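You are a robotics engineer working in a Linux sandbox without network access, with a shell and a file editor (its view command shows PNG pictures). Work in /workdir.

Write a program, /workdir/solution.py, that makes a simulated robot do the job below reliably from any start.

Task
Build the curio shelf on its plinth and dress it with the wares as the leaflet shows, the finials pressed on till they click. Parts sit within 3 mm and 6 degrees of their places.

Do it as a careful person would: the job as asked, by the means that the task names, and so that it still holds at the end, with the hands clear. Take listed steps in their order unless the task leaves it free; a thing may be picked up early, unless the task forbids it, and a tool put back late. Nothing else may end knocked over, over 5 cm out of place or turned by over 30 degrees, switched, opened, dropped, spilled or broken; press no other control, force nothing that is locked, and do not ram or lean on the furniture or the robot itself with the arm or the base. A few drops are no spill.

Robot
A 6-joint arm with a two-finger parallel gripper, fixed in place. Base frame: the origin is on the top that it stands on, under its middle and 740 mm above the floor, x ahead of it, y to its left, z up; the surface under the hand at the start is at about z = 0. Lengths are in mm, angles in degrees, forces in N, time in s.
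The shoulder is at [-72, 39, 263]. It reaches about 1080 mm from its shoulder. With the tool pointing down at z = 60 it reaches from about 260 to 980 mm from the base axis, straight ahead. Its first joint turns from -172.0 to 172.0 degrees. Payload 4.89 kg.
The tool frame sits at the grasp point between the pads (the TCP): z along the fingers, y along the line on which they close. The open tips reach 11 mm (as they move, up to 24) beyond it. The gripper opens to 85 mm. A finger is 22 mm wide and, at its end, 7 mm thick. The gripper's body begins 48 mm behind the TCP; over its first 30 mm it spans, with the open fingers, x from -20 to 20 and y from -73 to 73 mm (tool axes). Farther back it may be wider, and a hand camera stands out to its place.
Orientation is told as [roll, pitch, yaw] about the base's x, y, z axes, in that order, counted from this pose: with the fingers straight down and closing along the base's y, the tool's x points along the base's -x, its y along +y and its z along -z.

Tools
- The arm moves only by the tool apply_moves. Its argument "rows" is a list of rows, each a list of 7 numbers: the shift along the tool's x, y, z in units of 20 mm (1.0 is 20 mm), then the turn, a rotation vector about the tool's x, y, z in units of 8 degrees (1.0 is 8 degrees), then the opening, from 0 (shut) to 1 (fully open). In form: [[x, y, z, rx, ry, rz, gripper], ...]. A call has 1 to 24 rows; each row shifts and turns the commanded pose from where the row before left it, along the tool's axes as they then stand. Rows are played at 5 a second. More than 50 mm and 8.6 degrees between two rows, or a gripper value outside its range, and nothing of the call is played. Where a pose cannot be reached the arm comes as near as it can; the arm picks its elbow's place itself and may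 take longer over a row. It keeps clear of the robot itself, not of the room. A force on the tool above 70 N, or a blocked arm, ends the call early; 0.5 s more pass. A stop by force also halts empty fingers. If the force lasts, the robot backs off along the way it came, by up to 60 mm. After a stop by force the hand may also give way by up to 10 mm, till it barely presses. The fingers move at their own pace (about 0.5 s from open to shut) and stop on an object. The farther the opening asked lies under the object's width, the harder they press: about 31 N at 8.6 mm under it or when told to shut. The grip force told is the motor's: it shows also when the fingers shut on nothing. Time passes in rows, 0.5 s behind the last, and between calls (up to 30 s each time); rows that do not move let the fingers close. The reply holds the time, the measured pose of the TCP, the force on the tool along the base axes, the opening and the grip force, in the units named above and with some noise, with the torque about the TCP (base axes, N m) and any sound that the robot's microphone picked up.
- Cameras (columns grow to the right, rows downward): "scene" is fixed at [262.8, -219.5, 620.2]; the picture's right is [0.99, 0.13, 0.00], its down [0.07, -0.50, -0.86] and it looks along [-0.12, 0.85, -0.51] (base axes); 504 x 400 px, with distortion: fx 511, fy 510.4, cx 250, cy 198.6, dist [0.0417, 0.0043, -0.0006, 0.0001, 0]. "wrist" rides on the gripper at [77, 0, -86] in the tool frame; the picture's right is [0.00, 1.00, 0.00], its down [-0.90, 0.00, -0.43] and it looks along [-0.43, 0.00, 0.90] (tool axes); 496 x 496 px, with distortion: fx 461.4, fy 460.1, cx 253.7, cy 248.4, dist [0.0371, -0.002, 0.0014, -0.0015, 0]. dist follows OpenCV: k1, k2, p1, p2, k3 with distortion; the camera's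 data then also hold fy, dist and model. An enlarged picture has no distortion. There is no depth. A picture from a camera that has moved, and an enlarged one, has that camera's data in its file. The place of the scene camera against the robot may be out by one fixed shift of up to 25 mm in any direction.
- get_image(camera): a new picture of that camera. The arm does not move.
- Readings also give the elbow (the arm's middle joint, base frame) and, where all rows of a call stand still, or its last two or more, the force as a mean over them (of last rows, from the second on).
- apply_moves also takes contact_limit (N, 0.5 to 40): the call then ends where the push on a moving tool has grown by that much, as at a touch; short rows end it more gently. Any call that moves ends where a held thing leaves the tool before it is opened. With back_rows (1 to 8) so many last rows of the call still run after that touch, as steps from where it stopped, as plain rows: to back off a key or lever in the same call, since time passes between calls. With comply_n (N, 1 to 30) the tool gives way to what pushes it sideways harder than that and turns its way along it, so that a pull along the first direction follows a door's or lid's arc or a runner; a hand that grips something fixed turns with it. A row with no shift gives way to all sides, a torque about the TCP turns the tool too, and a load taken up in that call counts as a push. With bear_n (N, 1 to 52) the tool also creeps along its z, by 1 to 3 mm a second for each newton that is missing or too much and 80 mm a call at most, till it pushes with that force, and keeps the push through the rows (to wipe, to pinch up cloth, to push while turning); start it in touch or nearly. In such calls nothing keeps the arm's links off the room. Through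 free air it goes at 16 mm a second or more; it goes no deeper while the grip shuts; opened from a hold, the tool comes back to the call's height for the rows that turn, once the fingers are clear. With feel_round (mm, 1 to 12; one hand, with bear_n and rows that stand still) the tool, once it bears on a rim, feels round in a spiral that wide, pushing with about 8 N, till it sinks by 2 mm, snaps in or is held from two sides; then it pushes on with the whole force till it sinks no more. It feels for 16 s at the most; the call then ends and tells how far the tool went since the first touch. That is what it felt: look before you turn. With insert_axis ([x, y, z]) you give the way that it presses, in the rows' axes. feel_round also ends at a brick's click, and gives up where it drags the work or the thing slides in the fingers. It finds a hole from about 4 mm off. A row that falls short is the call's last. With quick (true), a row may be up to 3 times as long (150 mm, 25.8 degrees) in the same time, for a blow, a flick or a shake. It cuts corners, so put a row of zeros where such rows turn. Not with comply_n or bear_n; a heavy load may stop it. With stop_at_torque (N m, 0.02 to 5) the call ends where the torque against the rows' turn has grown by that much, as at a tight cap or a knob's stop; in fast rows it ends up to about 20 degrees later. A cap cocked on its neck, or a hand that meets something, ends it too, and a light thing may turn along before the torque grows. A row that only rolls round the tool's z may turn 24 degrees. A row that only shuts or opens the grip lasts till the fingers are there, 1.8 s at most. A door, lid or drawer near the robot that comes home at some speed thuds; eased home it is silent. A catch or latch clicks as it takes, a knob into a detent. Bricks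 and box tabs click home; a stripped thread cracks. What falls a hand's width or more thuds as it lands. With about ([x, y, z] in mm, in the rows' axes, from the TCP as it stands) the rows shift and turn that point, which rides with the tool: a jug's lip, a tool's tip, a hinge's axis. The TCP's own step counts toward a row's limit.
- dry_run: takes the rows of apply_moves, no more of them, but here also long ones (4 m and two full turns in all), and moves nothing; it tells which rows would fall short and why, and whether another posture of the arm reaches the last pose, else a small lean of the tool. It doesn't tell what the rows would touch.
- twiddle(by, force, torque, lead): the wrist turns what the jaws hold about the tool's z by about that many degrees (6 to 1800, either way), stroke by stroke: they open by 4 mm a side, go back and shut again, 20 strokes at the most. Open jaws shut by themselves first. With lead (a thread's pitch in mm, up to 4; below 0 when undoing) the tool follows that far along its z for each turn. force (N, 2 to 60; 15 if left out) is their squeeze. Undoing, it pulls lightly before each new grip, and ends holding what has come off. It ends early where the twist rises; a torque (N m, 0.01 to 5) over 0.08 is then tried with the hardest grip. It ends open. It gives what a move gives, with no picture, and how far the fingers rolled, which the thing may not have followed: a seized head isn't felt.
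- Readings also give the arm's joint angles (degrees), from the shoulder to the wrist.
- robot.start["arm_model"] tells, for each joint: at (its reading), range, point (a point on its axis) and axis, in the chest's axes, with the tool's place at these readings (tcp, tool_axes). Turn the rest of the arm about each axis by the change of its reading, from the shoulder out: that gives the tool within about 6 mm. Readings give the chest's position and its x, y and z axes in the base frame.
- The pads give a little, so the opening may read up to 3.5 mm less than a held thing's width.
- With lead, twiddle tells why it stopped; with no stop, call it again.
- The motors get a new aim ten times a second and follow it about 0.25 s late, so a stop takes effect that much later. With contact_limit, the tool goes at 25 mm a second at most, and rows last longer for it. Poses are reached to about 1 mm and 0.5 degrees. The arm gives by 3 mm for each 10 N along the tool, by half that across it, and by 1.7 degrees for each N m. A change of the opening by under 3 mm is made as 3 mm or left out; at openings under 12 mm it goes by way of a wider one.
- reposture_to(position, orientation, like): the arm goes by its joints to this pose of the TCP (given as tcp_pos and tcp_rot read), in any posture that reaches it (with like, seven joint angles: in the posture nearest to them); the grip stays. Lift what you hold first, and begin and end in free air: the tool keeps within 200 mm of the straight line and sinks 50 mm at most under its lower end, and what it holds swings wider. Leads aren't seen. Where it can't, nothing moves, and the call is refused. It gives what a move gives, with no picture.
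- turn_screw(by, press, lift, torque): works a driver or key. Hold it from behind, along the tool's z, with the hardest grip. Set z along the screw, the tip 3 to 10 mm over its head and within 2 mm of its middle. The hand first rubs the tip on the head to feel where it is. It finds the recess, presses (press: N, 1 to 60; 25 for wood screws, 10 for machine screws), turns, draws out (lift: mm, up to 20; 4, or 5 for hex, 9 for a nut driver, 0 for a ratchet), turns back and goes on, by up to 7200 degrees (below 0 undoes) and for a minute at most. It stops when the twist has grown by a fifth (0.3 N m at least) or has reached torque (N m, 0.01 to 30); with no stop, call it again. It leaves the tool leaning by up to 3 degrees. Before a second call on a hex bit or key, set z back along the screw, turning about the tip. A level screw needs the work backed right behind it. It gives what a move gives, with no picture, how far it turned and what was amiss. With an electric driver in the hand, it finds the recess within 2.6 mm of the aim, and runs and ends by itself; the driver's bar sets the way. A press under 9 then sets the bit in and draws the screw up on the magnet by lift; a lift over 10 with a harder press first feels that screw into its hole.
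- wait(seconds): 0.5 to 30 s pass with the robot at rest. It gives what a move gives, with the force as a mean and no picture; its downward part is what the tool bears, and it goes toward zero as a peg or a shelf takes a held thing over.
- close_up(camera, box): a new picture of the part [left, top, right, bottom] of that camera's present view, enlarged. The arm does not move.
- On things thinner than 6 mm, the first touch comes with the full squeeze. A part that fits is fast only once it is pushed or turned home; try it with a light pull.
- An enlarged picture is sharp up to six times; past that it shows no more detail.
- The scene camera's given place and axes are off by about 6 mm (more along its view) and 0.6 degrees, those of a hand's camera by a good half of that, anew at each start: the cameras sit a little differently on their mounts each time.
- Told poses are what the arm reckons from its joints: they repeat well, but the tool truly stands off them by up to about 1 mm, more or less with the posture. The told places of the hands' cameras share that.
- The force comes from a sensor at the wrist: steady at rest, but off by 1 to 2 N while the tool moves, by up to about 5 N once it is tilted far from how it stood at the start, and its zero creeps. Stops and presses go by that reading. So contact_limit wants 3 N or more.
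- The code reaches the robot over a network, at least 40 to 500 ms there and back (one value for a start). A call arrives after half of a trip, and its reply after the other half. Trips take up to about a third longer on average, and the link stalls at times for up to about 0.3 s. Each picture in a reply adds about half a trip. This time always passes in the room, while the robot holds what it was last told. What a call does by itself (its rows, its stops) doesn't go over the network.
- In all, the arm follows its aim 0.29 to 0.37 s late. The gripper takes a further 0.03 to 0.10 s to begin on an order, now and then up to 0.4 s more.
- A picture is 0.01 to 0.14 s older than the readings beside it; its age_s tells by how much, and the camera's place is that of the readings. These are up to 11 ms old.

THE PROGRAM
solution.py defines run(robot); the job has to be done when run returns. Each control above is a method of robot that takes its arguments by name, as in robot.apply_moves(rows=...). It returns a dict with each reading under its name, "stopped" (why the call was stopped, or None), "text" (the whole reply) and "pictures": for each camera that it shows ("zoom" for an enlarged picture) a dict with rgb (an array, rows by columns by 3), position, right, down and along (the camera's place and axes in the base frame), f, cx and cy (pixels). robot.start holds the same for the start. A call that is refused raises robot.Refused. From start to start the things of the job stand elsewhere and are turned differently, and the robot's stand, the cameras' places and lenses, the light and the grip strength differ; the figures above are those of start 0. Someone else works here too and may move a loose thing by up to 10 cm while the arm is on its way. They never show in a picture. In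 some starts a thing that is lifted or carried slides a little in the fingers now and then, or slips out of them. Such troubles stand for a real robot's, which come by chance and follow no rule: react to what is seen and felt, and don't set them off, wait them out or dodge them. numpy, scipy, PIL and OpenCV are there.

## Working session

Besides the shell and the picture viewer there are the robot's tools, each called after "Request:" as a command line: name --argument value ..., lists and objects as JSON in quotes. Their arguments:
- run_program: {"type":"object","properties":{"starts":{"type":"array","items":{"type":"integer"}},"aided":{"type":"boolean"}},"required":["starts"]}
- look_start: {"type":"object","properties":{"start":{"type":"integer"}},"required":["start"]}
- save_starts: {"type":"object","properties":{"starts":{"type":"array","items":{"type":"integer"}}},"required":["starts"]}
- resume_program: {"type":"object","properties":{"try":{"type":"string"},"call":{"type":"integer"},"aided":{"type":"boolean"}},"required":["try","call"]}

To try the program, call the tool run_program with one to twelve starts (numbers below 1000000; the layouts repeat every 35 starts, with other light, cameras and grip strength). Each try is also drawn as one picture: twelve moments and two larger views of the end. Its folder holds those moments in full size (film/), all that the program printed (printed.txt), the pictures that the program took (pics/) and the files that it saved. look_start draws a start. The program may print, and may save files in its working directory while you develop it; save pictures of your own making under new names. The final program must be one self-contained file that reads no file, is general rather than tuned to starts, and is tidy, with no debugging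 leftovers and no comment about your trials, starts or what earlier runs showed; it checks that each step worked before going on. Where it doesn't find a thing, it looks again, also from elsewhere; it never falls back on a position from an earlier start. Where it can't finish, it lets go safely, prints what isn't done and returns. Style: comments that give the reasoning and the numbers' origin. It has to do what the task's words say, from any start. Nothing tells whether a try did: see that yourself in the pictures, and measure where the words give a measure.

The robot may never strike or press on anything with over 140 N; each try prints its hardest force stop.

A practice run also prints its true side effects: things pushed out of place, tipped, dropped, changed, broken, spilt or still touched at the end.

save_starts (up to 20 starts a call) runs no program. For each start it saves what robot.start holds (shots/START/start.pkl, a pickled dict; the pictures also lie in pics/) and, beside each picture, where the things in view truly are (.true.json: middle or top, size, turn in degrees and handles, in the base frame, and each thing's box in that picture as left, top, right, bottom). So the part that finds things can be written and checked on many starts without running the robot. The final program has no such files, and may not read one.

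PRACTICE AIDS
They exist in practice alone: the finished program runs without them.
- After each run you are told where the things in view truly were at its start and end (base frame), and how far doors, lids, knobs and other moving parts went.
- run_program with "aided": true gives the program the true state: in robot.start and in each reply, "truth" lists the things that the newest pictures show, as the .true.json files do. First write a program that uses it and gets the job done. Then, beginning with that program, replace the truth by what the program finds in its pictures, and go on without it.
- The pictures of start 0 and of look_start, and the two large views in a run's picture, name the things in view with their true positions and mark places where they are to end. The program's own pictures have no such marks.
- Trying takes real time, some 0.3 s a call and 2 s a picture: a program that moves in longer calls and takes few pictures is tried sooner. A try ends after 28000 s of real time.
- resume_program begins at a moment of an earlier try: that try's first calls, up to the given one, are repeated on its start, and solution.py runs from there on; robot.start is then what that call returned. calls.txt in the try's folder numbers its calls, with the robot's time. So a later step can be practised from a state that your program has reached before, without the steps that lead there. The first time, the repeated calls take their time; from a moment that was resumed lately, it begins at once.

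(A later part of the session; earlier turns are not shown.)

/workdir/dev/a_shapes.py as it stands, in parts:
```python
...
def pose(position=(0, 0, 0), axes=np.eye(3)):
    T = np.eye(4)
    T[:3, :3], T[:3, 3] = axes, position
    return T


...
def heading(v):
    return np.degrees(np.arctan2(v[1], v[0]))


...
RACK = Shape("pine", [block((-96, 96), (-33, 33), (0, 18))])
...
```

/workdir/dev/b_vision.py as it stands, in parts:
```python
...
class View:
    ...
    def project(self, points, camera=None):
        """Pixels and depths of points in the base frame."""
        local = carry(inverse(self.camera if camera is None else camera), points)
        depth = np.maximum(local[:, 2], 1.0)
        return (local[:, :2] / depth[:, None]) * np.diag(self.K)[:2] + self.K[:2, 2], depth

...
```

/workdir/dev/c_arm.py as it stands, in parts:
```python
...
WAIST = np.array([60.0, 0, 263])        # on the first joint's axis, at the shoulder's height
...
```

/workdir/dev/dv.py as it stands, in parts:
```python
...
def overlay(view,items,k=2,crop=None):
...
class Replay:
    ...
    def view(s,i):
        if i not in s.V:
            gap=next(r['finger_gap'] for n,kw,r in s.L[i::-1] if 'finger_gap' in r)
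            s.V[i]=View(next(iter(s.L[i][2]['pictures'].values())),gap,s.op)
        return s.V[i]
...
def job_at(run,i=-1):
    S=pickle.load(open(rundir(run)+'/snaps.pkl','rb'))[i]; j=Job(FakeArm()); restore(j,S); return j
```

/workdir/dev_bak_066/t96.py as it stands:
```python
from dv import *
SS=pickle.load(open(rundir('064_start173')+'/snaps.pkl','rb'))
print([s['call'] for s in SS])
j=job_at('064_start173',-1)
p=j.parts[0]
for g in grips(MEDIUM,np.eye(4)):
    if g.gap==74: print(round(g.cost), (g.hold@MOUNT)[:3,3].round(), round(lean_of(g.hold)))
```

View /workdir/runs/073_start197/film.png

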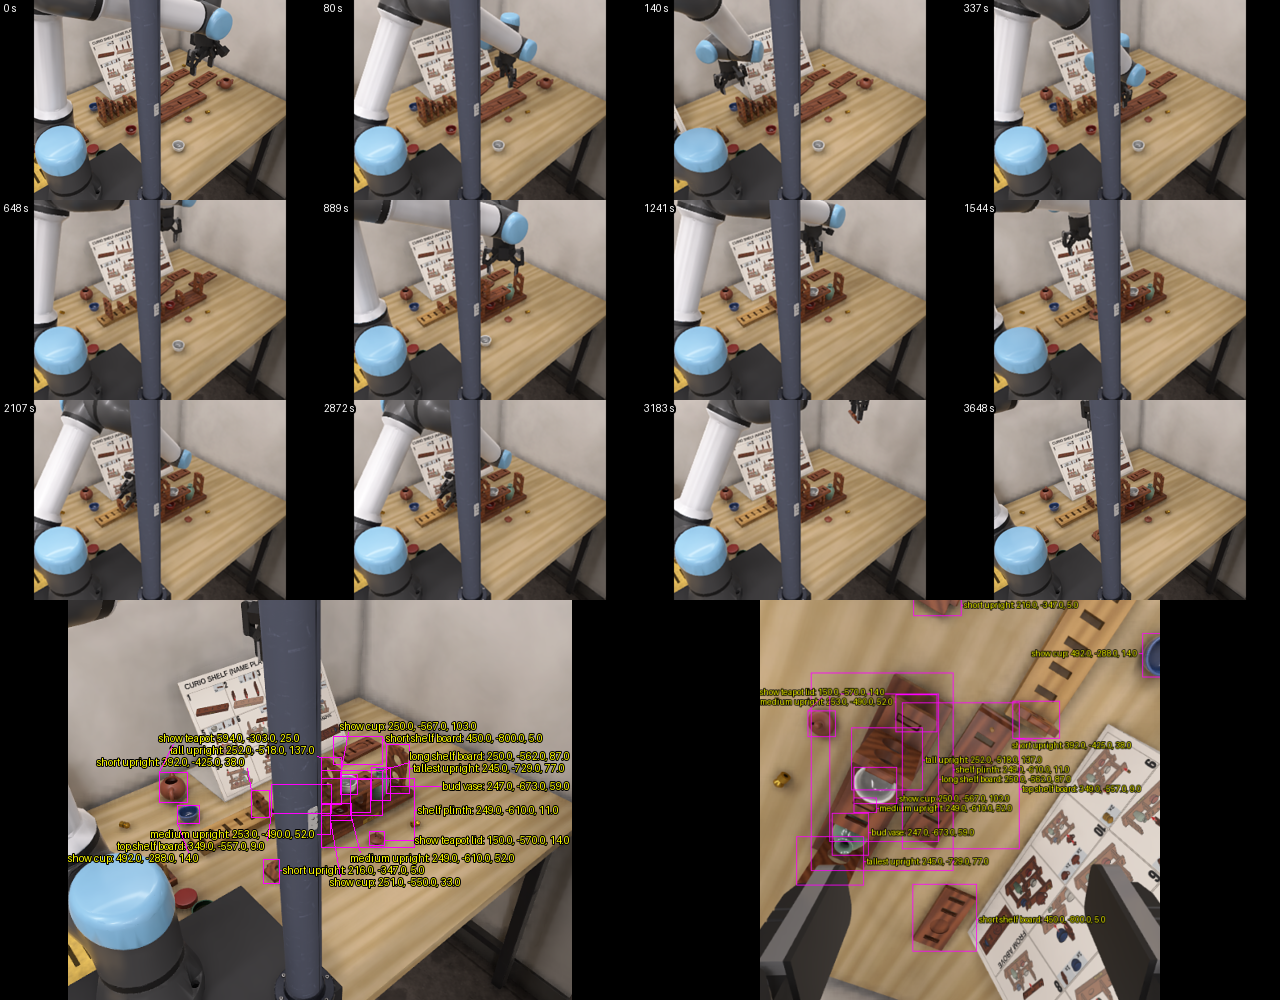

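```bash
cd /workdir/dev; cat dv.py | head -120; grep -n "RACK" a_shapes.py
```

```text
"""offline helpers"""
import pickle,time,sys,os,traceback
HERE=os.path.dirname(os.path.abspath(__file__))
for f in ('a_shapes.py','b_vision.py','c_arm.py','d_world.py','e_job.py'):
    if os.path.exists(f'{HERE}/{f}'): exec(compile(open(f'{HERE}/{f}').read(),f,'exec'))
from mont import mont
np.set_printoptions(precision=2,suppress=True,linewidth=200)
def told(r): return pose(r['tcp_pos'],Rotation.from_euler('xyz',r['tcp_rot'],degrees=True).as_matrix()@np.diag([-1.,1,-1]))
def oldviews(path,optics):
    return [View(p,r['finger_gap'],optics) for n,p,r,t in pickle.load(open(path,'rb')) if p is not None and n not in('grip','arm')]
def overlay(view,items,k=2,crop=None):
    im=cv2.resize(view.rgb[...,::-1].copy(),None,fx=k,fy=k,interpolation=cv2.INTER_CUBIC)
    allp=[]
    for j,(shape,T) in enumerate(items):
        idx=visible_edges(view,shape,T,[it for i,it in enumerate(items) if i!=j]); o=np.ones(len(idx),bool)
        if not len(idx): continue
        px=(view.project(carry(T,shape.point[idx]))[0]+.5)*k-.5
        if j==0: allp=px
        for p,oo in zip(px,o): cv2.circle(im,(int(p[0]*8),int(p[1]*8)),8,(0,255,0) if oo else (255,255,0),-1,cv2.LINE_AA,3)
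    c,_=cv2.findContours(cv2.resize(view.fingers,None,fx=k,fy=k),0,1); cv2.drawContours(im,c,-1,(255,0,255),1)
    if crop and len(allp):
        m=(allp.min(0)+allp.max(0))/2; h=(allp.max(0)-allp.min(0)).max()/2+crop
        x0,y0=np.maximum(m-h,0).astype(int); im=im[y0:int(m[1]+h),x0:int(m[0]+h)]
    return im
def load(run):
    """log entries with rgb put back"""
    import glob
    d=glob.glob(f'/workdir/runs/{run}')[-1]; L=pickle.load(open(d+'/log.pkl','rb'))
    fs=sorted(glob.glob(d+'/pics/*.png'),key=lambda f:(int(os.path.basename(f).split('_')[0]),f))
    ps=[p for n,kw,r in L for k,p in sorted(r['pictures'].items())]
    if len(fs)!=len(ps): print('pictures',len(fs),len(ps))
    for f,p in zip(fs,ps): p['rgb']=cv2.imread(f)[...,::-1].copy()
    return L
def views_of(L,optics):
    V={}; gap=85
    for i,(n,kw,r) in enumerate(L):
        gap=r.get('finger_gap',gap)
        if i:
            for p in r['pictures'].values():
                if 'rgb' in p: V[i]=View(p,gap,optics)
    return V
def truths(L):
    tr={}
    for n,kw,r in L:
        for th in r.get('truth') or []: tr[(th['name'],tuple(th['centre']))]=th
    return list(tr.values())
def dbg(*a): print(*['%.2f'%x if isinstance(x,float) else x for x in a])

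def dbgfit(*a): pass
def rundir(run):
    import glob
    return glob.glob(f'/workdir/runs/{run}*')[-1]
class Replay:
    def __init__(s,run):
        s.d=rundir(run); s.L=load(os.path.basename(s.d)); s.F=pickle.load(open(s.d+'/fits.pkl','rb')); s.op=Optics(); s.op.calibrated=True; s.V={}
        s.op.mount_error=s.F[-1]['mount']; s.op.table=s.F[-1]['table']
    def view(s,i):
        if i not in s.V:
            gap=next(r['finger_gap'] for n,kw,r in s.L[i::-1] if 'finger_gap' in r)
            s.V[i]=View(next(iter(s.L[i][2]['pictures'].values())),gap,s.op)
        return s.V[i]
    @staticmethod
    def shape(n): return globals()[n] if isinstance(n,str) else Shape('wood',*n)
    def fits(s,lo,hi=None):
        return [dict(f,name=f['shape'] if isinstance(f['shape'],str) else 'frame',shape=s.shape(f['shape']),others=[(s.shape(n),U) for n,U in f['others']],views=[s.view(i) for i in f['calls']]) for f in s.F if lo<=f['call']<=(hi or lo)]
def draw(view,shape,T,others,k=3,gain=1.0,crop=30):
    im=cv2.resize(view.rgb[...,::-1].copy(),None,fx=k,fy=k,interpolation=cv2.INTER_CUBIC); im=np.clip(im*gain,0,255).astype(np.uint8)
    s=EdgeSearch(view,shape,T,others,1.0)
    if len(s.points):
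        ok=((np.abs(s.misses(T))<np.maximum(0.6*s.scale,1.3)[:,None])&(s.strength>0)).any(1); px=(s.pixels+.5)*k-.5
        for p,o in zip(px,ok): cv2.circle(im,(int(p[0]*8),int(p[1]*8)),10,(0,255,0) if o else (255,0,255),-1,cv2.LINE_AA,3)
        m=(px.min(0)+px.max(0))/2; h=(px.max(0)-px.min(0)).max()/2+crop*k
        x0,y0=np.maximum(m-h,0).astype(int); im=im[y0:int(m[1]+h),x0:int(m[0]+h)]
    return im

_w=open(HERE+'/wrap.py').read(); exec(_w[_w.index('def restore'):_w.index('SNAPS=[]')])
def dbgsnap(job): pass
class FakeArm:
    def __init__(s): s.robot=s; s.start={'pictures':{'scene':dict(position=[0,0,900.],along=[1,0,-1.])}}; s.optics=Optics()
    def reaches(s,poses): return True
def job_at(run,i=-1):
    S=pickle.load(open(rundir(run)+'/snaps.pkl','rb'))[i]; j=Job(FakeArm()); restore(j,S); return j
308:RACK_ORDER = (TALLEST, TALL, MEDIUM, SHORT, MEDIUM, SHORT)
309:RACK_PLACES = [shift(32 * i - 80, 0, 18) for i in range(6)]
310:RACK = Shape("pine", [block((-96, 96), (-33, 33), (0, 18))])
311:FULL_RACK = joined(list(zip(RACK_ORDER, RACK_PLACES)))
```

```bash
cd /workdir/dev; grep -n -E "DROP|TROUBLE|FOUND|STOP|near |==" ../runs/073_start199/trace.txt | cut -c1-170 | tail -22; echo;  grep -n -E "DROP|TROUBLE|FOUND|STOP|near |==" ../runs/073_start206/trace.txt | cut -c1-170 | tail -14; cat t65.py t97.py t73.py
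```

```text
169:[301] == tall upright put_home [ 387.42 -161.7    18.  ] [ 256.69 -395.5    92.83] [-0. 90. 39.] [-0. 90.  1.]
192:[334] == white cup put_home [ 133.54 -230.52    0.  ] [ 263.52 -442.84   89.86] [36. 96. -9.] [36. 94. -5.]
214:[360] == lower short upright put_home [ 390.48 -225.63   18.  ] [ 271.57 -511.33   92.26] [-0. 90. 33.] [-0. 90.  1.]
240:[394] == short board put_home [ 465.11 -811.34   -0.24] [ 278.85 -559.75  131.92] [-0. 90. 30.] [ 0. 90.  1.]
258:[426] == upper short upright put_home [ 393.55 -289.56   18.  ] [ 275.92 -538.48  141.54] [-0. 90. 29.] [-0. 90.  1.]
282:[459] == blue cup put_home [ 124.53 -353.08   -0.11] [ 280.78 -574.27  138.87] [-0. 90.  7.] [-0. 90. 11.]
311:[489] == top board put_home [ 393.23 -521.25   -0.5 ] [ 266.91 -467.13  181.73] [ 0. 90. 27.] [-0. 90.  1.]
335:[524] == left finial put_aside [ 132.82 -689.46    7.41] [560.75 -89.76   7.5 ] [  0.  90. -90.] [  0.  90. -57.]
346:[544] == left finial put_aside [562.6  -95.05   7.51] [ 595.13 -192.43    7.5 ] [ -0.  90. -57.] [ 0. 90. 28.]
357:[563] == left finial put_aside [ 596.13 -192.43    7.48] [ 589.45 -182.43    0.  ] [-38. 117.  30.] [ -37.  117. -149.]
367:[583] == left finial put_home [ 589.18 -181.71    0.02] [ 255.15 -378.06  192.38] [-0. 90. 17.] [-0. 90. -8.]
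373:[594] DROP (test) left finial [ 494.6  -279.87  229.99]
374:[594] TROUBLE test drop left finial 
375:[607] near left finial [ 494.47 -279.89  241.48] 4
389:[673] near left finial [345.18 118.35   7.5 ] 4
403:[685] near left finial [251.07 192.32   7.5 ] 4
447:[721] near left finial [281.83 199.98   7.5 ] 4
461:[734] near left finial [ 494.47 -279.89  241.48] 4
475:[800] near left finial [326.7  136.13   7.5 ] 4
489:[812] near left finial [346.84 116.07   7.5 ] 4
503:[825] near left finial [250.53 199.98   7.5 ] 4
517:[825] STOP 

321:[531] DROP (test) left finial [ 591.28 -491.54  230.35]
322:[531] TROUBLE test drop left finial 
323:[544] near left finial [ 591.35 -491.49  241.85] 4
348:[556] FOUND left finial [ 585.23 -520.75   11.08] [-0.01  0.01  1.  ] 1.00
349:[556] == left finial put_home [ 585.23 -520.75    0.  ] [ 569.38 -187.91  191.53] [  0.  90. -24.] [-0. 90.  5.]
374:[601] == right finial put_aside [ 664.32 -249.37    7.4 ] [ 591.58 -530.63    7.5 ] [  6. 100. -57.] [12. 89.  4.]
387:[620] == right finial put_aside [ 594.6  -528.78    7.3 ] [ 585.83 -520.67    0.  ] [-36.  94.   5.] [-48.  62. 158.]
400:[641] == right finial put_home [ 585.24 -521.87   -0.03] [452.05 -50.81 191.97] [-0. 90.  5.] [-0. 90. 12.]
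423:[698] == teapot put_home [ 765.32 -437.34   -0.25] [ 509.96 -118.58  189.25] [ 0. 90. 11.] [   0.   90. -162.]
429:[709] DROP (test) teapot [ 765.69 -436.72  225.8 ]
430:[709] TROUBLE test drop teapot 
431:[722] near teapot [ 761.85 -432.14  250.51] 4
465:[732] FOUND teapot [ 914.26 -382.56   25.26] [-0.   -0.01  1.  ] 0.87
466:[732] STOP 
from dv import *
# t65.py run SHAPE call,call : crops round the fitted shape
R=Replay(sys.argv[1]); ims=[]
for c in map(int,sys.argv[3].split(',')):
    f=[f for f in R.fits(c) if f['name']==sys.argv[2]][-1]
    im=cv2.resize(draw(f['views'][0],f['shape'],f['T'],f['others'],k=4,gain=1.2,crop=int(os.environ.get('C',40))),(400,400),interpolation=cv2.INTER_AREA); cv2.putText(im,str(c),(5,20),0,.6,(0,255,255),2); ims.append(im)
while len(ims)%4: ims.append(0*ims[0])
cv2.imwrite('../v/a.png',np.vstack([np.hstack(ims[i:i+4]) for i in range(0,len(ims),4)]))
from dv import *
R=Replay('067_start187')
cs=[i for i,(n,k,r) in enumerate(R.L) if n in('get_image','close_up') and 1027<i<=1092]
print(cs)
ims=[]
for i in cs[:24]:
    im=cv2.resize(R.view(i).rgb[...,::-1],(300,300)); cv2.putText(im,str(i),(5,20),0,.6,(0,255,255),2); ims.append(im)
while len(ims)%6: ims.append(ims[0]*0)
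cv2.imwrite('../v/a.png',np.vstack([np.hstack(ims[i:i+6]) for i in range(0,len(ims),6)]))
for n,k,r in R.L[1020:1030]: print(n,r.get('text','')[-200:] if 'sound' in r.get('text','') or 'thud' in r.get('text','') else '')
from dv import *
# plan view of a snapshot
j=job_at(sys.argv[1],int(sys.argv[2])); im=np.full((900,900,3),255,np.uint8); c=j.parts[13].pose[:2,3] if len(sys.argv)<4 else np.array(eval(sys.argv[3])); k=1.4
px=lambda P:np.int32(np.c_[(P[:,0]-c[0])*k+450,450-(P[:,1]-c[1])*k])
cv2.polylines(im,[px(j.outline)],True,(0,0,0),1)
for s,T in j.things():
    for so in s.solids: cv2.polylines(im,[cv2.convexHull(px(carry(T,so)))],True,(0,0,200),1)
for C,T in j.clutter:
    for so in C.solids: cv2.polylines(im,[px(so[::2])],True,(200,100,0),1)
cv2.imwrite('../v/a.png',im)
for p in j.parts: print(p.name,None if p.pose is None else (p.pose[:3,3],round(np.linalg.norm(p.pose[:2,3]-WAIST[:2]))),p.done) if not p.done else 0
```

```bash
cd /workdir/dev; export OMP_NUM_THREADS=1; cat > t98.py <<'E'
from dv import *
R=Replay('073_start199')
cs=[i for i,(n,k,r) in enumerate(R.L) if n in('get_image','close_up') and 594<i<=673]
print(cs)
ims=[]
for i in cs[:30]:
    im=cv2.resize(R.view(i).rgb[...,::-1],(300,300)); cv2.putText(im,str(i),(5,20),0,.6,(0,255,255),2); ims.append(im)
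while len(ims)%6: ims.append(ims[0]*0)
cv2.imwrite('../v/a.png',np.vstack([np.hstack(ims[i:i+6]) for i in range(0,len(ims),6)]))
for i,(n,k,r) in enumerate(R.L):
    if i>585:
        for t in r.get('truth') or []:
            if 'finial' in t['name'] and abs(t['centre'][1]+667)>10: print(i,t['centre'])
E
python3 t98.py; sed -n 373,392p ../runs/073_start199/trace.txt | cut -c1-160; sed -n 431,470p ../runs/073_start206/trace.txt | cut -c1-160|tail -12
```

```text
[598, 601, 604, 607, 610, 613, 616, 619, 622, 625, 628, 631, 634, 637, 640, 643, 646, 649, 652, 655, 658, 661, 664, 667, 670, 673]
586 [590.0, -182.0, 12.0]
587 [590.0, -182.0, 12.0]
588 [590.0, -182.0, 12.0]
589 [590.0, -182.0, 12.0]
590 [590.0, -182.0, 12.0]
591 [590.0, -182.0, 42.0]
592 [590.0, -182.0, 42.0]
593 [590.0, -182.0, 42.0]
594 [497.0, -310.0, 10.0]
595 [497.0, -310.0, 10.0]
596 [497.0, -310.0, 10.0]
597 [497.0, -310.0, 10.0]
601 [497.0, -310.0, 10.0]
602 [497.0, -310.0, 10.0]
603 [497.0, -310.0, 10.0]
604 [497.0, -310.0, 10.0]
605 [497.0, -310.0, 10.0]
606 [497.0, -310.0, 10.0]
607 [497.0, -310.0, 10.0]
608 [497.0, -310.0, 10.0]
609 [497.0, -310.0, 10.0]
610 [497.0, -310.0, 10.0]
611 [497.0, -310.0, 10.0]
612 [497.0, -310.0, 10.0]
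613 [497.0, -310.0, 10.0]
614 [497.0, -310.0, 10.0]
615 [497.0, -310.0, 10.0]
631 [497.0, -310.0, 10.0]
632 [497.0, -310.0, 10.0]
633 [497.0, -310.0, 10.0]
634 [497.0, -310.0, 10.0]
635 [497.0, -310.0, 10.0]
636 [497.0, -310.0, 10.0]
637 [497.0, -310.0, 10.0]
638 [497.0, -310.0, 10.0]
639 [497.0, -310.0, 10.0]
640 [497.0, -310.0, 10.0]
641 [497.0, -310.0, 10.0]
642 [497.0, -310.0, 10.0]
643 [497.0, -310.0, 10.0]
644 [497.0, -310.0, 10.0]
645 [497.0, -310.0, 10.0]
646 [497.0, -310.0, 10.0]
647 [497.0, -310.0, 10.0]
648 [497.0, -310.0, 10.0]
655 [497.0, -310.0, 10.0]
656 [497.0, -310.0, 10.0]
657 [497.0, -310.0, 10.0]
658 [497.0, -310.0, 10.0]
659 [497.0, -310.0, 10.0]
660 [497.0, -310.0, 10.0]
661 [497.0, -310.0, 10.0]
662 [497.0, -310.0, 10.0]
663 [497.0, -310.0, 10.0]
664 [497.0, -310.0, 10.0]
665 [497.0, -310.0, 10.0]
666 [497.0, -310.0, 10.0]
667 [497.0, -310.0, 10.0]
668 [497.0, -310.0, 10.0]
669 [497.0, -310.0, 10.0]
670 [497.0, -310.0, 10.0]
671 [497.0, -310.0, 10.0]
672 [497.0, -310.0, 10.0]
673 [497.0, -310.0, 10.0]
674 [497.0, -310.0, 10.0]
675 [497.0, -310.0, 10.0]
676 [497.0, -310.0, 10.0]
677 [497.0, -310.0, 10.0]
678 [497.0, -310.0, 10.0]
679 [497.0, -310.0, 10.0]
680 [497.0, -310.0, 10.0]
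681 [497.0, -310.0, 10.0]
682 [497.0, -310.0, 10.0]
683 [497.0, -310.0, 10.0]
684 [497.0, -310.0, 10.0]
685 [497.0, -310.0, 10.0]
686 [497.0, -310.0, 10.0]
687 [497.0, -310.0, 10.0]
688 [497.0, -310.0, 10.0]
689 [497.0, -310.0, 10.0]
690 [497.0, -310.0, 10.0]
691 [497.0, -310.0, 10.0]
692 [497.0, -310.0, 10.0]
693 [497.0, -310.0, 10.0]
694 [497.0, -310.0, 10.0]
695 [497.0, -310.0, 10.0]
696 [497.0, -310.0, 10.0]
697 [497.0, -310.0, 10.0]
698 [497.0, -310.0, 10.0]
699 [497.0, -310.0, 10.0]
700 [497.0, -310.0, 10.0]
701 [497.0, -310.0, 10.0]
702 [497.0, -310.0, 10.0]
703 [497.0, -310.0, 10.0]
704 [497.0, -310.0, 10.0]
705 [497.0, -310.0, 10.0]
706 [497.0, -310.0, 10.0]
707 [497.0, -310.0, 10.0]
708 [497.0, -310.0, 10.0]
709 [497.0, -310.0, 10.0]
710 [497.0, -310.0, 10.0]
711 [497.0, -310.0, 10.0]
712 [497.0, -310.0, 10.0]
713 [497.0, -310.0, 10.0]
714 [497.0, -310.0, 10.0]
715 [497.0, -310.0, 10.0]
716 [497.0, -310.0, 10.0]
717 [497.0, -310.0, 10.0]
718 [497.0, -310.0, 10.0]
719 [497.0, -310.0, 10.0]
720 [497.0, -310.0, 10.0]
721 [497.0, -310.0, 10.0]
722 [497.0, -310.0, 10.0]
723 [497.0, -310.0, 10.0]
724 [497.0, -310.0, 10.0]
728 [497.0, -310.0, 10.0]
729 [497.0, -310.0, 10.0]
730 [497.0, -310.0, 10.0]
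731 [497.0, -310.0, 10.0]
732 [497.0, -310.0, 10.0]
733 [497.0, -310.0, 10.0]
734 [497.0, -310.0, 10.0]
735 [497.0, -310.0, 10.0]
736 [497.0, -310.0, 10.0]
737 [497.0, -310.0, 10.0]
738 [497.0, -310.0, 10.0]
739 [497.0, -310.0, 10.0]
740 [497.0, -310.0, 10.0]
741 [497.0, -310.0, 10.0]
742 [497.0, -310.0, 10.0]
758 [497.0, -310.0, 10.0]
759 [497.0, -310.0, 10.0]
760 [497.0, -310.0, 10.0]
761 [497.0, -310.0, 10.0]
762 [497.0, -310.0, 10.0]
763 [497.0, -310.0, 10.0]
764 [497.0, -310.0, 10.0]
765 [497.0, -310.0, 10.0]
766 [497.0, -310.0, 10.0]
767 [497.0, -310.0, 10.0]
768 [497.0, -310.0, 10.0]
769 [497.0, -310.0, 10.0]
770 [497.0, -310.0, 10.0]
771 [497.0, -310.0, 10.0]
772 [497.0, -310.0, 10.0]
773 [497.0, -310.0, 10.0]
774 [497.0, -310.0, 10.0]
775 [497.0, -310.0, 10.0]
782 [497.0, -310.0, 10.0]
783 [497.0, -310.0, 10.0]
784 [497.0, -310.0, 10.0]
785 [497.0, -310.0, 10.0]
786 [497.0, -310.0, 10.0]
787 [497.0, -310.0, 10.0]
788 [497.0, -310.0, 10.0]
789 [497.0, -310.0, 10.0]
790 [497.0, -310.0, 10.0]
791 [497.0, -310.0, 10.0]
792 [497.0, -310.0, 10.0]
793 [497.0, -310.0, 10.0]
794 [497.0, -310.0, 10.0]
795 [497.0, -310.0, 10.0]
796 [497.0, -310.0, 10.0]
797 [497.0, -310.0, 10.0]
798 [497.0, -310.0, 10.0]
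799 [497.0, -310.0, 10.0]
800 [497.0, -310.0, 10.0]
801 [497.0, -310.0, 10.0]
802 [497.0, -310.0, 10.0]
803 [497.0, -310.0, 10.0]
804 [497.0, -310.0, 10.0]
805 [497.0, -310.0, 10.0]
806 [497.0, -310.0, 10.0]
807 [497.0, -310.0, 10.0]
808 [497.0, -310.0, 10.0]
809 [497.0, -310.0, 10.0]
810 [497.0, -310.0, 10.0]
811 [497.0, -310.0, 10.0]
812 [497.0, -310.0, 10.0]
813 [497.0, -310.0, 10.0]
814 [497.0, -310.0, 10.0]
815 [497.0, -310.0, 10.0]
816 [497.0, -310.0, 10.0]
817 [497.0, -310.0, 10.0]
818 [497.0, -310.0, 10.0]
819 [497.0, -310.0, 10.0]
820 [497.0, -310.0, 10.0]
821 [497.0, -310.0, 10.0]
822 [497.0, -310.0, 10.0]
823 [497.0, -310.0, 10.0]
824 [497.0, -310.0, 10.0]
825 [497.0, -310.0, 10.0]
826 [497.0, -310.0, 10.0]
827 [497.0, -310.0, 10.0]
828 [497.0, -310.0, 10.0]
[594] DROP (test) left finial [ 494.6  -279.87  229.99]
[594] TROUBLE test drop left finial 
[607] near left finial [ 494.47 -279.89  241.48] 4
[607]   check plinth 0.99 0.85 0.99208754 1621.82
[607]   anyhow [ 676.23 -466.79   50.46] [-0.42 -0.61  0.67] 0.00 0.00 0.00 False
[607]   anyhow [ 678.28 -464.54   42.47] [0.2  0.61 0.77] 0.00 0.00 0.00 False
[607]   anyhow [ 670.71 -468.75   47.48] [ 0.35 -0.57  0.75] 0.00 0.00 0.00 False
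[607]   anyhow [ 670.77 -470.32   40.86] [0.27 0.6  0.75] 0.00 0.00 0.00 False
[607]   anyhow [ 673.83 -464.25   48.72] [0.18 0.61 0.77] 0.00 0.00 0.00 False
[607]   anyhow [ 695.49 -466.04   33.82] [-0.04 -0.69  0.72] 0.00 0.00 0.00 False
[607]   anyhow [ 678.88 -460.78   59.11] [ 0.24 -0.5   0.83] 0.00 0.00 0.00 False
[607]   anyhow [ 690.49 -460.93   36.24] [0.77 0.33 0.54] 0.00 0.00 0.00 False
[607]   anyhow [ 677.97 -467.63   55.41] [ 0.28 -0.03  0.96] 0.00 0.00 0.00 False
[607]   anyhow [ 670.64 -460.45   61.91] [0.78 0.47 0.41] 0.00 0.00 0.00 True
[607]   anyhow [ 676.23 -466.79   50.46] [0. 0. 1.] 0.00 0.00 0.00 False
[607]   anyhow [ 695.49 -466.04   33.82] [0. 0. 1.] 0.00 0.00 0.00 False
[673] near left finial [345.18 118.35   7.5 ] 4
[673]   check plinth 0.00 0.00 0.00 0.00
[673]   anyhow [353.09 263.87  28.87] [ 0.08  0.98 -0.19] 0.28 0.965098 416.48 False
[673]   anyhow [364.26 267.44  30.05] [-0.53 -0.18 -0.83] 0.31 0.9630736 485.90 False
[732]   anyhow [ 896.37 -373.77   41.92] [-0.57  0.12 -0.81] 0.26 0.85782427 1298.33 True
[732]   anyhow [ 896.22 -375.97   45.97] [-0.64  0.17 -0.75] 0.25 0.8643602 1289.38 True
[732]   anyhow [ 921.53 -391.89   30.35] [-0.28 -0.54 -0.8 ] 0.22 0.86727005 1523.85 True
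[732]   anyhow [ 927.36 -393.28   29.98] [-0.16 -0.74 -0.66] 0.16 0.81802726 1474.16 True
[732]   anyhow [ 914.43 -382.6    23.49] [-0.06 -0.01 -1.  ] 0.59 0.9881383 1522.49 True
[732]   anyhow [ 921.74 -373.7    23.58] [-0.07  0.02 -1.  ] 0.55 0.9801217 1502.26 True
[732]   anyhow [ 920.46 -372.44   25.14] [0.01 0.01 1.  ] 0.69 0.97601616 1429.23 True
[732]   anyhow [ 899.41 -378.76   45.57] [-0.46  0.32  0.83] 0.29 0.8758332 1304.22 False
[732]   anyhow [ 909.46 -371.98   36.78] [ 0.49 -0.4   0.78] 0.31 0.8741028 1357.40 False
[732]   anyhow [ 904.91 -371.44   38.34] [ 0.56  0.37 -0.75] 0.30 0.8660748 1335.68 True
[732] FOUND teapot [ 914.26 -382.56   25.26] [-0.   -0.01  1.  ] 0.87
[732] STOP 
```

View /workdir/v/a.png

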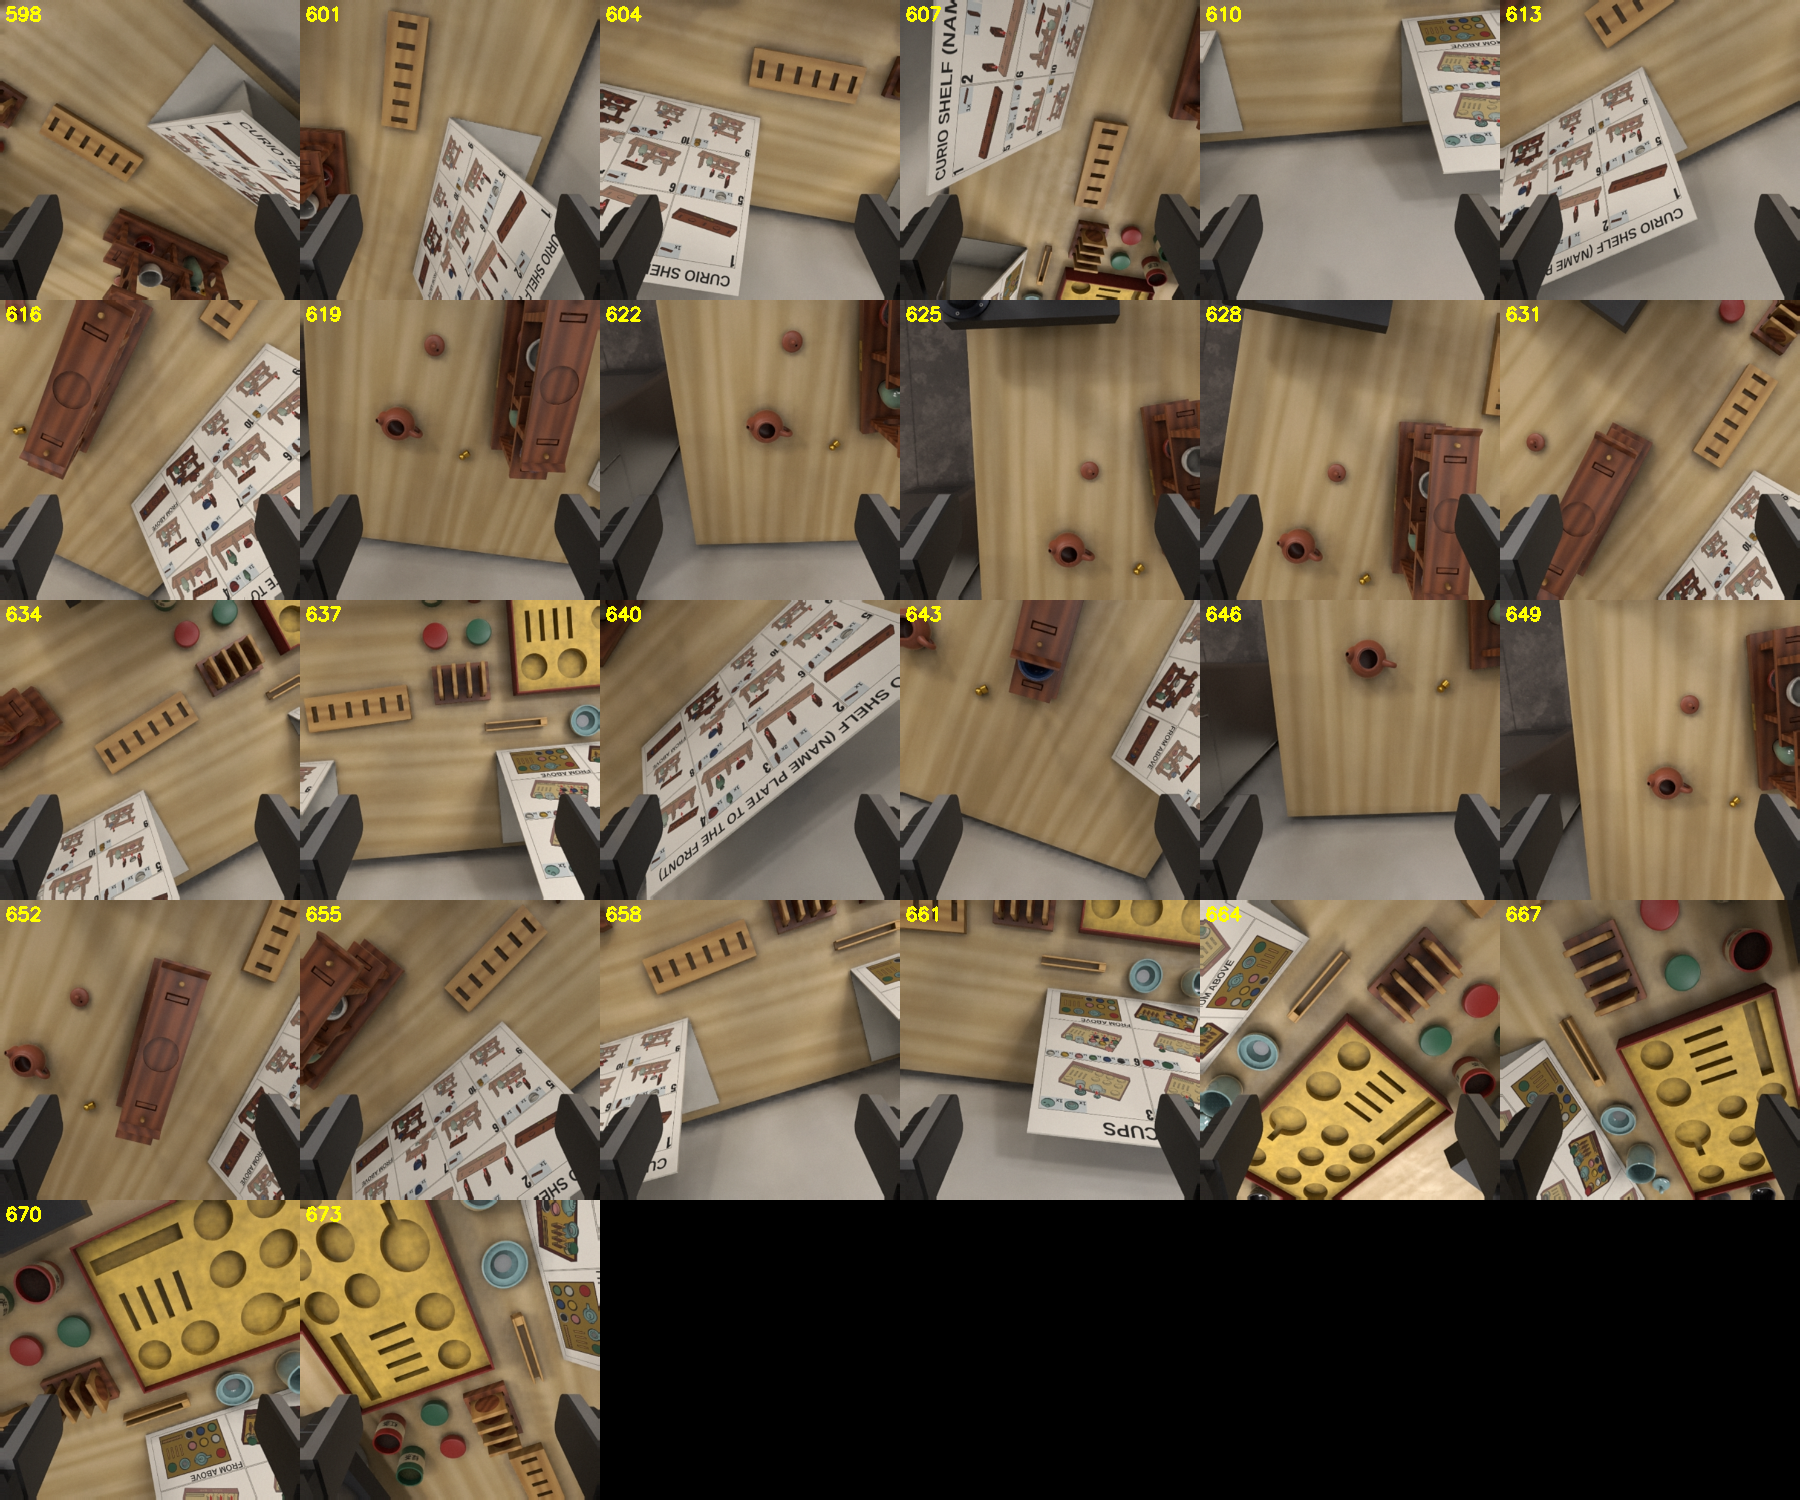

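```bash
cd /workdir/dev; export OMP_NUM_THREADS=1; cat > t98.py <<'E'
from dv import *
R=Replay('073_start199')
ims=[]
for i in (598,601,604,607,634,637,655,658):
    v=R.view(i); im=v.rgb[...,::-1].copy(); p=v.project(np.array([[497,-310,10.]]))[0][0]
    cv2.circle(im,(int(p[0]),int(p[1])),14,(255,0,0),1); cv2.putText(im,str(i),(5,20),0,.6,(0,255,255),2); ims.append(im)
cv2.imwrite('../v/a.png',np.vstack([np.hstack(ims[i:i+4]) for i in range(0,len(ims),4)]))
for i in (593,594,601):
    print(i,R.L[i][0],[t for t in R.L[i][2].get('truth') or [] if 'finial' in t['name']])
j=job_at('073_start199',-1); print(j.leaflet.pose, j.rack.pose)
E
python3 t98.py; grep -n -A8 "^LEAFLET" a_shapes.py; cat xdrop.py
```

```text
593 dry_run [{'name': 'brass finial', 'centre': [590.0, -182.0, 42.0], 'size': [15.0, 15.0, 23.0], 'yaw': 64.0, 'tilt': 0, 'foot_top_z': [30.0, 54.0]}]
594 apply_moves [{'name': 'brass finial', 'centre': [497.0, -310.0, 10.0], 'size': [15.0, 15.0, 23.0], 'yaw': -2.0, 'tilt': 90, 'foot_top_z': [2.0, 19.0]}]
601 get_image [{'name': 'brass finial', 'centre': [497.0, -310.0, 10.0], 'size': [15.0, 15.0, 23.0], 'yaw': -2.0, 'tilt': 90, 'foot_top_z': [2.0, 19.0]}]
[[  -0.01    1.      0.    479.86]
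 [  -1.     -0.01    0.   -480.74]
 [   0.      0.      1.      0.  ]
 [   0.      0.      0.      1.  ]] [[   0.05    1.      0.    389.72]
 [  -1.      0.05    0.   -209.65]
 [   0.      0.      1.      0.  ]
 [   0.      0.      0.      1.  ]]
303:LEAFLET = Shape("print", [np.vstack([block((-210, 210), (0, 183), (0,)),      # it leans back
304-                                     block((-210, 210), (143,), (270,))])])
305:LEAFLET_FOOT = Shape("print", [block((-210, 210), (0, 40), (0, 4))])
306-
307-# The rack holds the uprights 32 mm apart, in this order, with their shoulders 18 mm up.
308-RACK_ORDER = (TALLEST, TALL, MEDIUM, SHORT, MEDIUM, SHORT)
309-RACK_PLACES = [shift(32 * i - 80, 0, 18) for i in range(6)]
310-RACK = Shape("pine", [block((-96, 96), (-33, 33), (0, 18))])
311-FULL_RACK = joined(list(zip(RACK_ORDER, RACK_PLACES)))
312-
313-BOARDS = (LONG_BOARD, SHORT_BOARD, TOP_BOARD)

# ---- practice only: let parts fall on purpose
_follow=Bench.follow; _take=Job.take; DROPPED=set(); P_DROP=0.4
def _t(s,part,grip):
    if not hasattr(s,'rng'): s.rng=np.random.default_rng(int(abs(s.arm.robot.start['tcp_pos'][0]*10))+SEED)
    s.drop=int(s.rng.integers(5,42)) if part.name not in DROPPED and s.rng.random()<P_DROP and ONLY in part.name else None
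    _take(s,part,grip)
def _f(s,path,**o):
    if s.held and getattr(s,'drop',None) is not None:
        if s.drop>=len(path): s.drop-=len(path)
        else:
            arm=s.arm; path=path[:s.drop+2]; s.drop=None; DROPPED.add(s.held.name)
            if len(path)>20: arm.play(path[:-10]); path=path[-10:]
            rows=arm.rows(path)
            for r in rows[-2:]: r[6]=min(1,(arm.gap+10)/85)
            arm.note(arm.robot.apply_moves(rows=rows)); arm.aim=path[-1]; arm.opening=rows[-1][6]*85
            dbg('DROP (test)',s.held.name,(arm.tool@s.grip)[:3,3])
            part,s.held,s.shaken=s.held,None,True; part.pose=arm.tool@s.grip; part.lose()
            raise Trouble('test drop '+part.name)
    return _follow(s,path,**o)
Bench.follow=_f; Job.take=_t
SEED=1; ONLY=""
```

View /workdir/v/a.png

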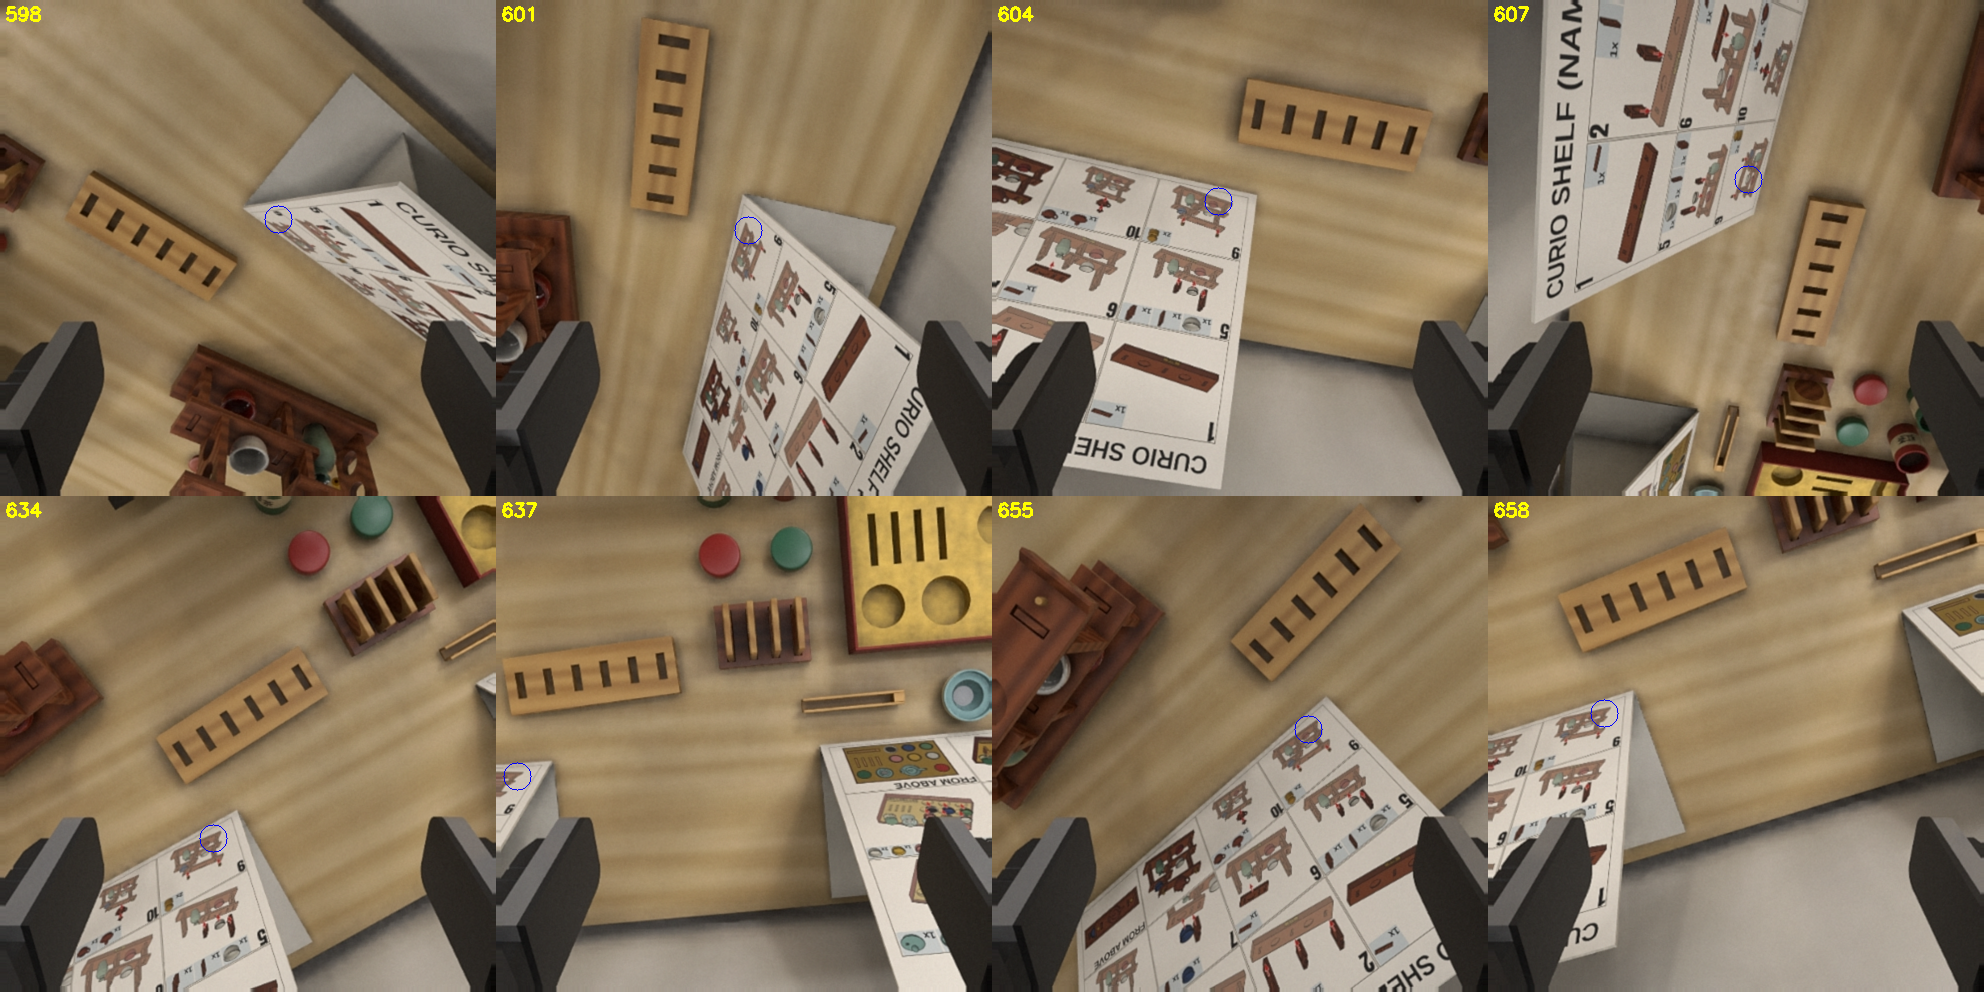

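```bash
cd /workdir/dev; export OMP_NUM_THREADS=1; cat > t98.py <<'E'
from dv import *
R=Replay('073_start197')
j=job_at('073_start197',-1); print(j.rack.pose, [(p.name,p.stand[:3,3],heading(p.stand[:3,0])) for p in j.parts if p.stand is not None])
last=None
for i,(n,k,r) in enumerate(R.L[:900]):
    for t in r.get('truth') or []:
        if ('short upright' in t['name'] and t['centre'][2]==38 and t['centre'][1]<-400) or 'rack' in t['name']:
            key=(t['name'],tuple(t['centre']),t['yaw'])
            if key!=last: print(i,key); last=key
ims=[]
for i in (676,720,722,740):
    v=R.view(i); ims.append(overlay(v,[(RACK,j.rack.pose)],k=1))
cv2.imwrite('../v/a.png',np.hstack(ims))
j=job_at('073_start206',-1); p=j.parts[15]; print(j.outline, j.leaflet.pose[:3,3], WAIST)
E
python3 t98.py; cat t96.py
```

```text
[[  -0.05    1.      0.    386.69]
 [  -1.     -0.05    0.   -355.41]
 [   0.      0.      1.      0.  ]
 [   0.      0.      0.      1.  ]] [('left medium upright', array([ 386.92, -337.88,   17.53]), np.float64(-92.67514807425246)), ('middle medium upright', array([ 383.82, -402.34,   17.62]), np.float64(-92.69791364880741)), ('tallest upright', array([ 389.55, -273.99,   17.57]), np.float64(-95.36993212588561)), ('tall upright', array([ 388.25, -306.18,   17.97]), np.float64(-92.61420159595194)), ('lower short upright', array([ 385.18, -370.12,   17.43]), np.float64(-92.65407803686924)), ('upper short upright', array([ 383.04, -435.33,   18.  ]), np.float64(-92.61425185097248))]
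0 ('short upright', (382.0, -434.0, 38.0), -93.0)
187 ('short upright', (382.0, -433.0, 38.0), -92.0)
516 ('short upright', (382.0, -433.0, 38.0), -93.0)
517 ('short upright', (382.0, -431.0, 38.0), -94.0)
518 ('short upright', (382.0, -433.0, 38.0), -95.0)
519 ('short upright', (382.0, -433.0, 38.0), -96.0)
586 ('short upright', (392.0, -425.0, 38.0), -93.0)
[[-212.5   47.5]
 [ 577.5 -742.5]
 [1147.5 -172.5]
 [ 357.5  617.5]] [692.92  18.92   0.  ] [ 60.   0. 263.]
from dv import *
j=job_at('067_start185',-1); part=j.parts[12]; shape=part.shape; P=inverse(j.plinth.pose)
obstacles=j.obstacles(part); skin=carry(part.pose,shape.skin)
def has_room(poses):
    return min(arm_at(T)[1] for T in poses) > 4 and hand_clearance(poses, 0, obstacles) > 3
print(skin[:,2].max())
for x in range(-90,91,15):
    pt=carry(part.pose,np.array([x,-23.,10]))
    ok=[(yaw,lean) for yaw in range(0,360,30) for lean in LEANS if has_room([T:=fingertips_at(pt,yaw,lean),raised(T,30)]) and clearance(carry(T, hand_skin(0)), [(shape, part.pose)]) > -1]
    print(x,carry(P,pt).round(),ok)
```

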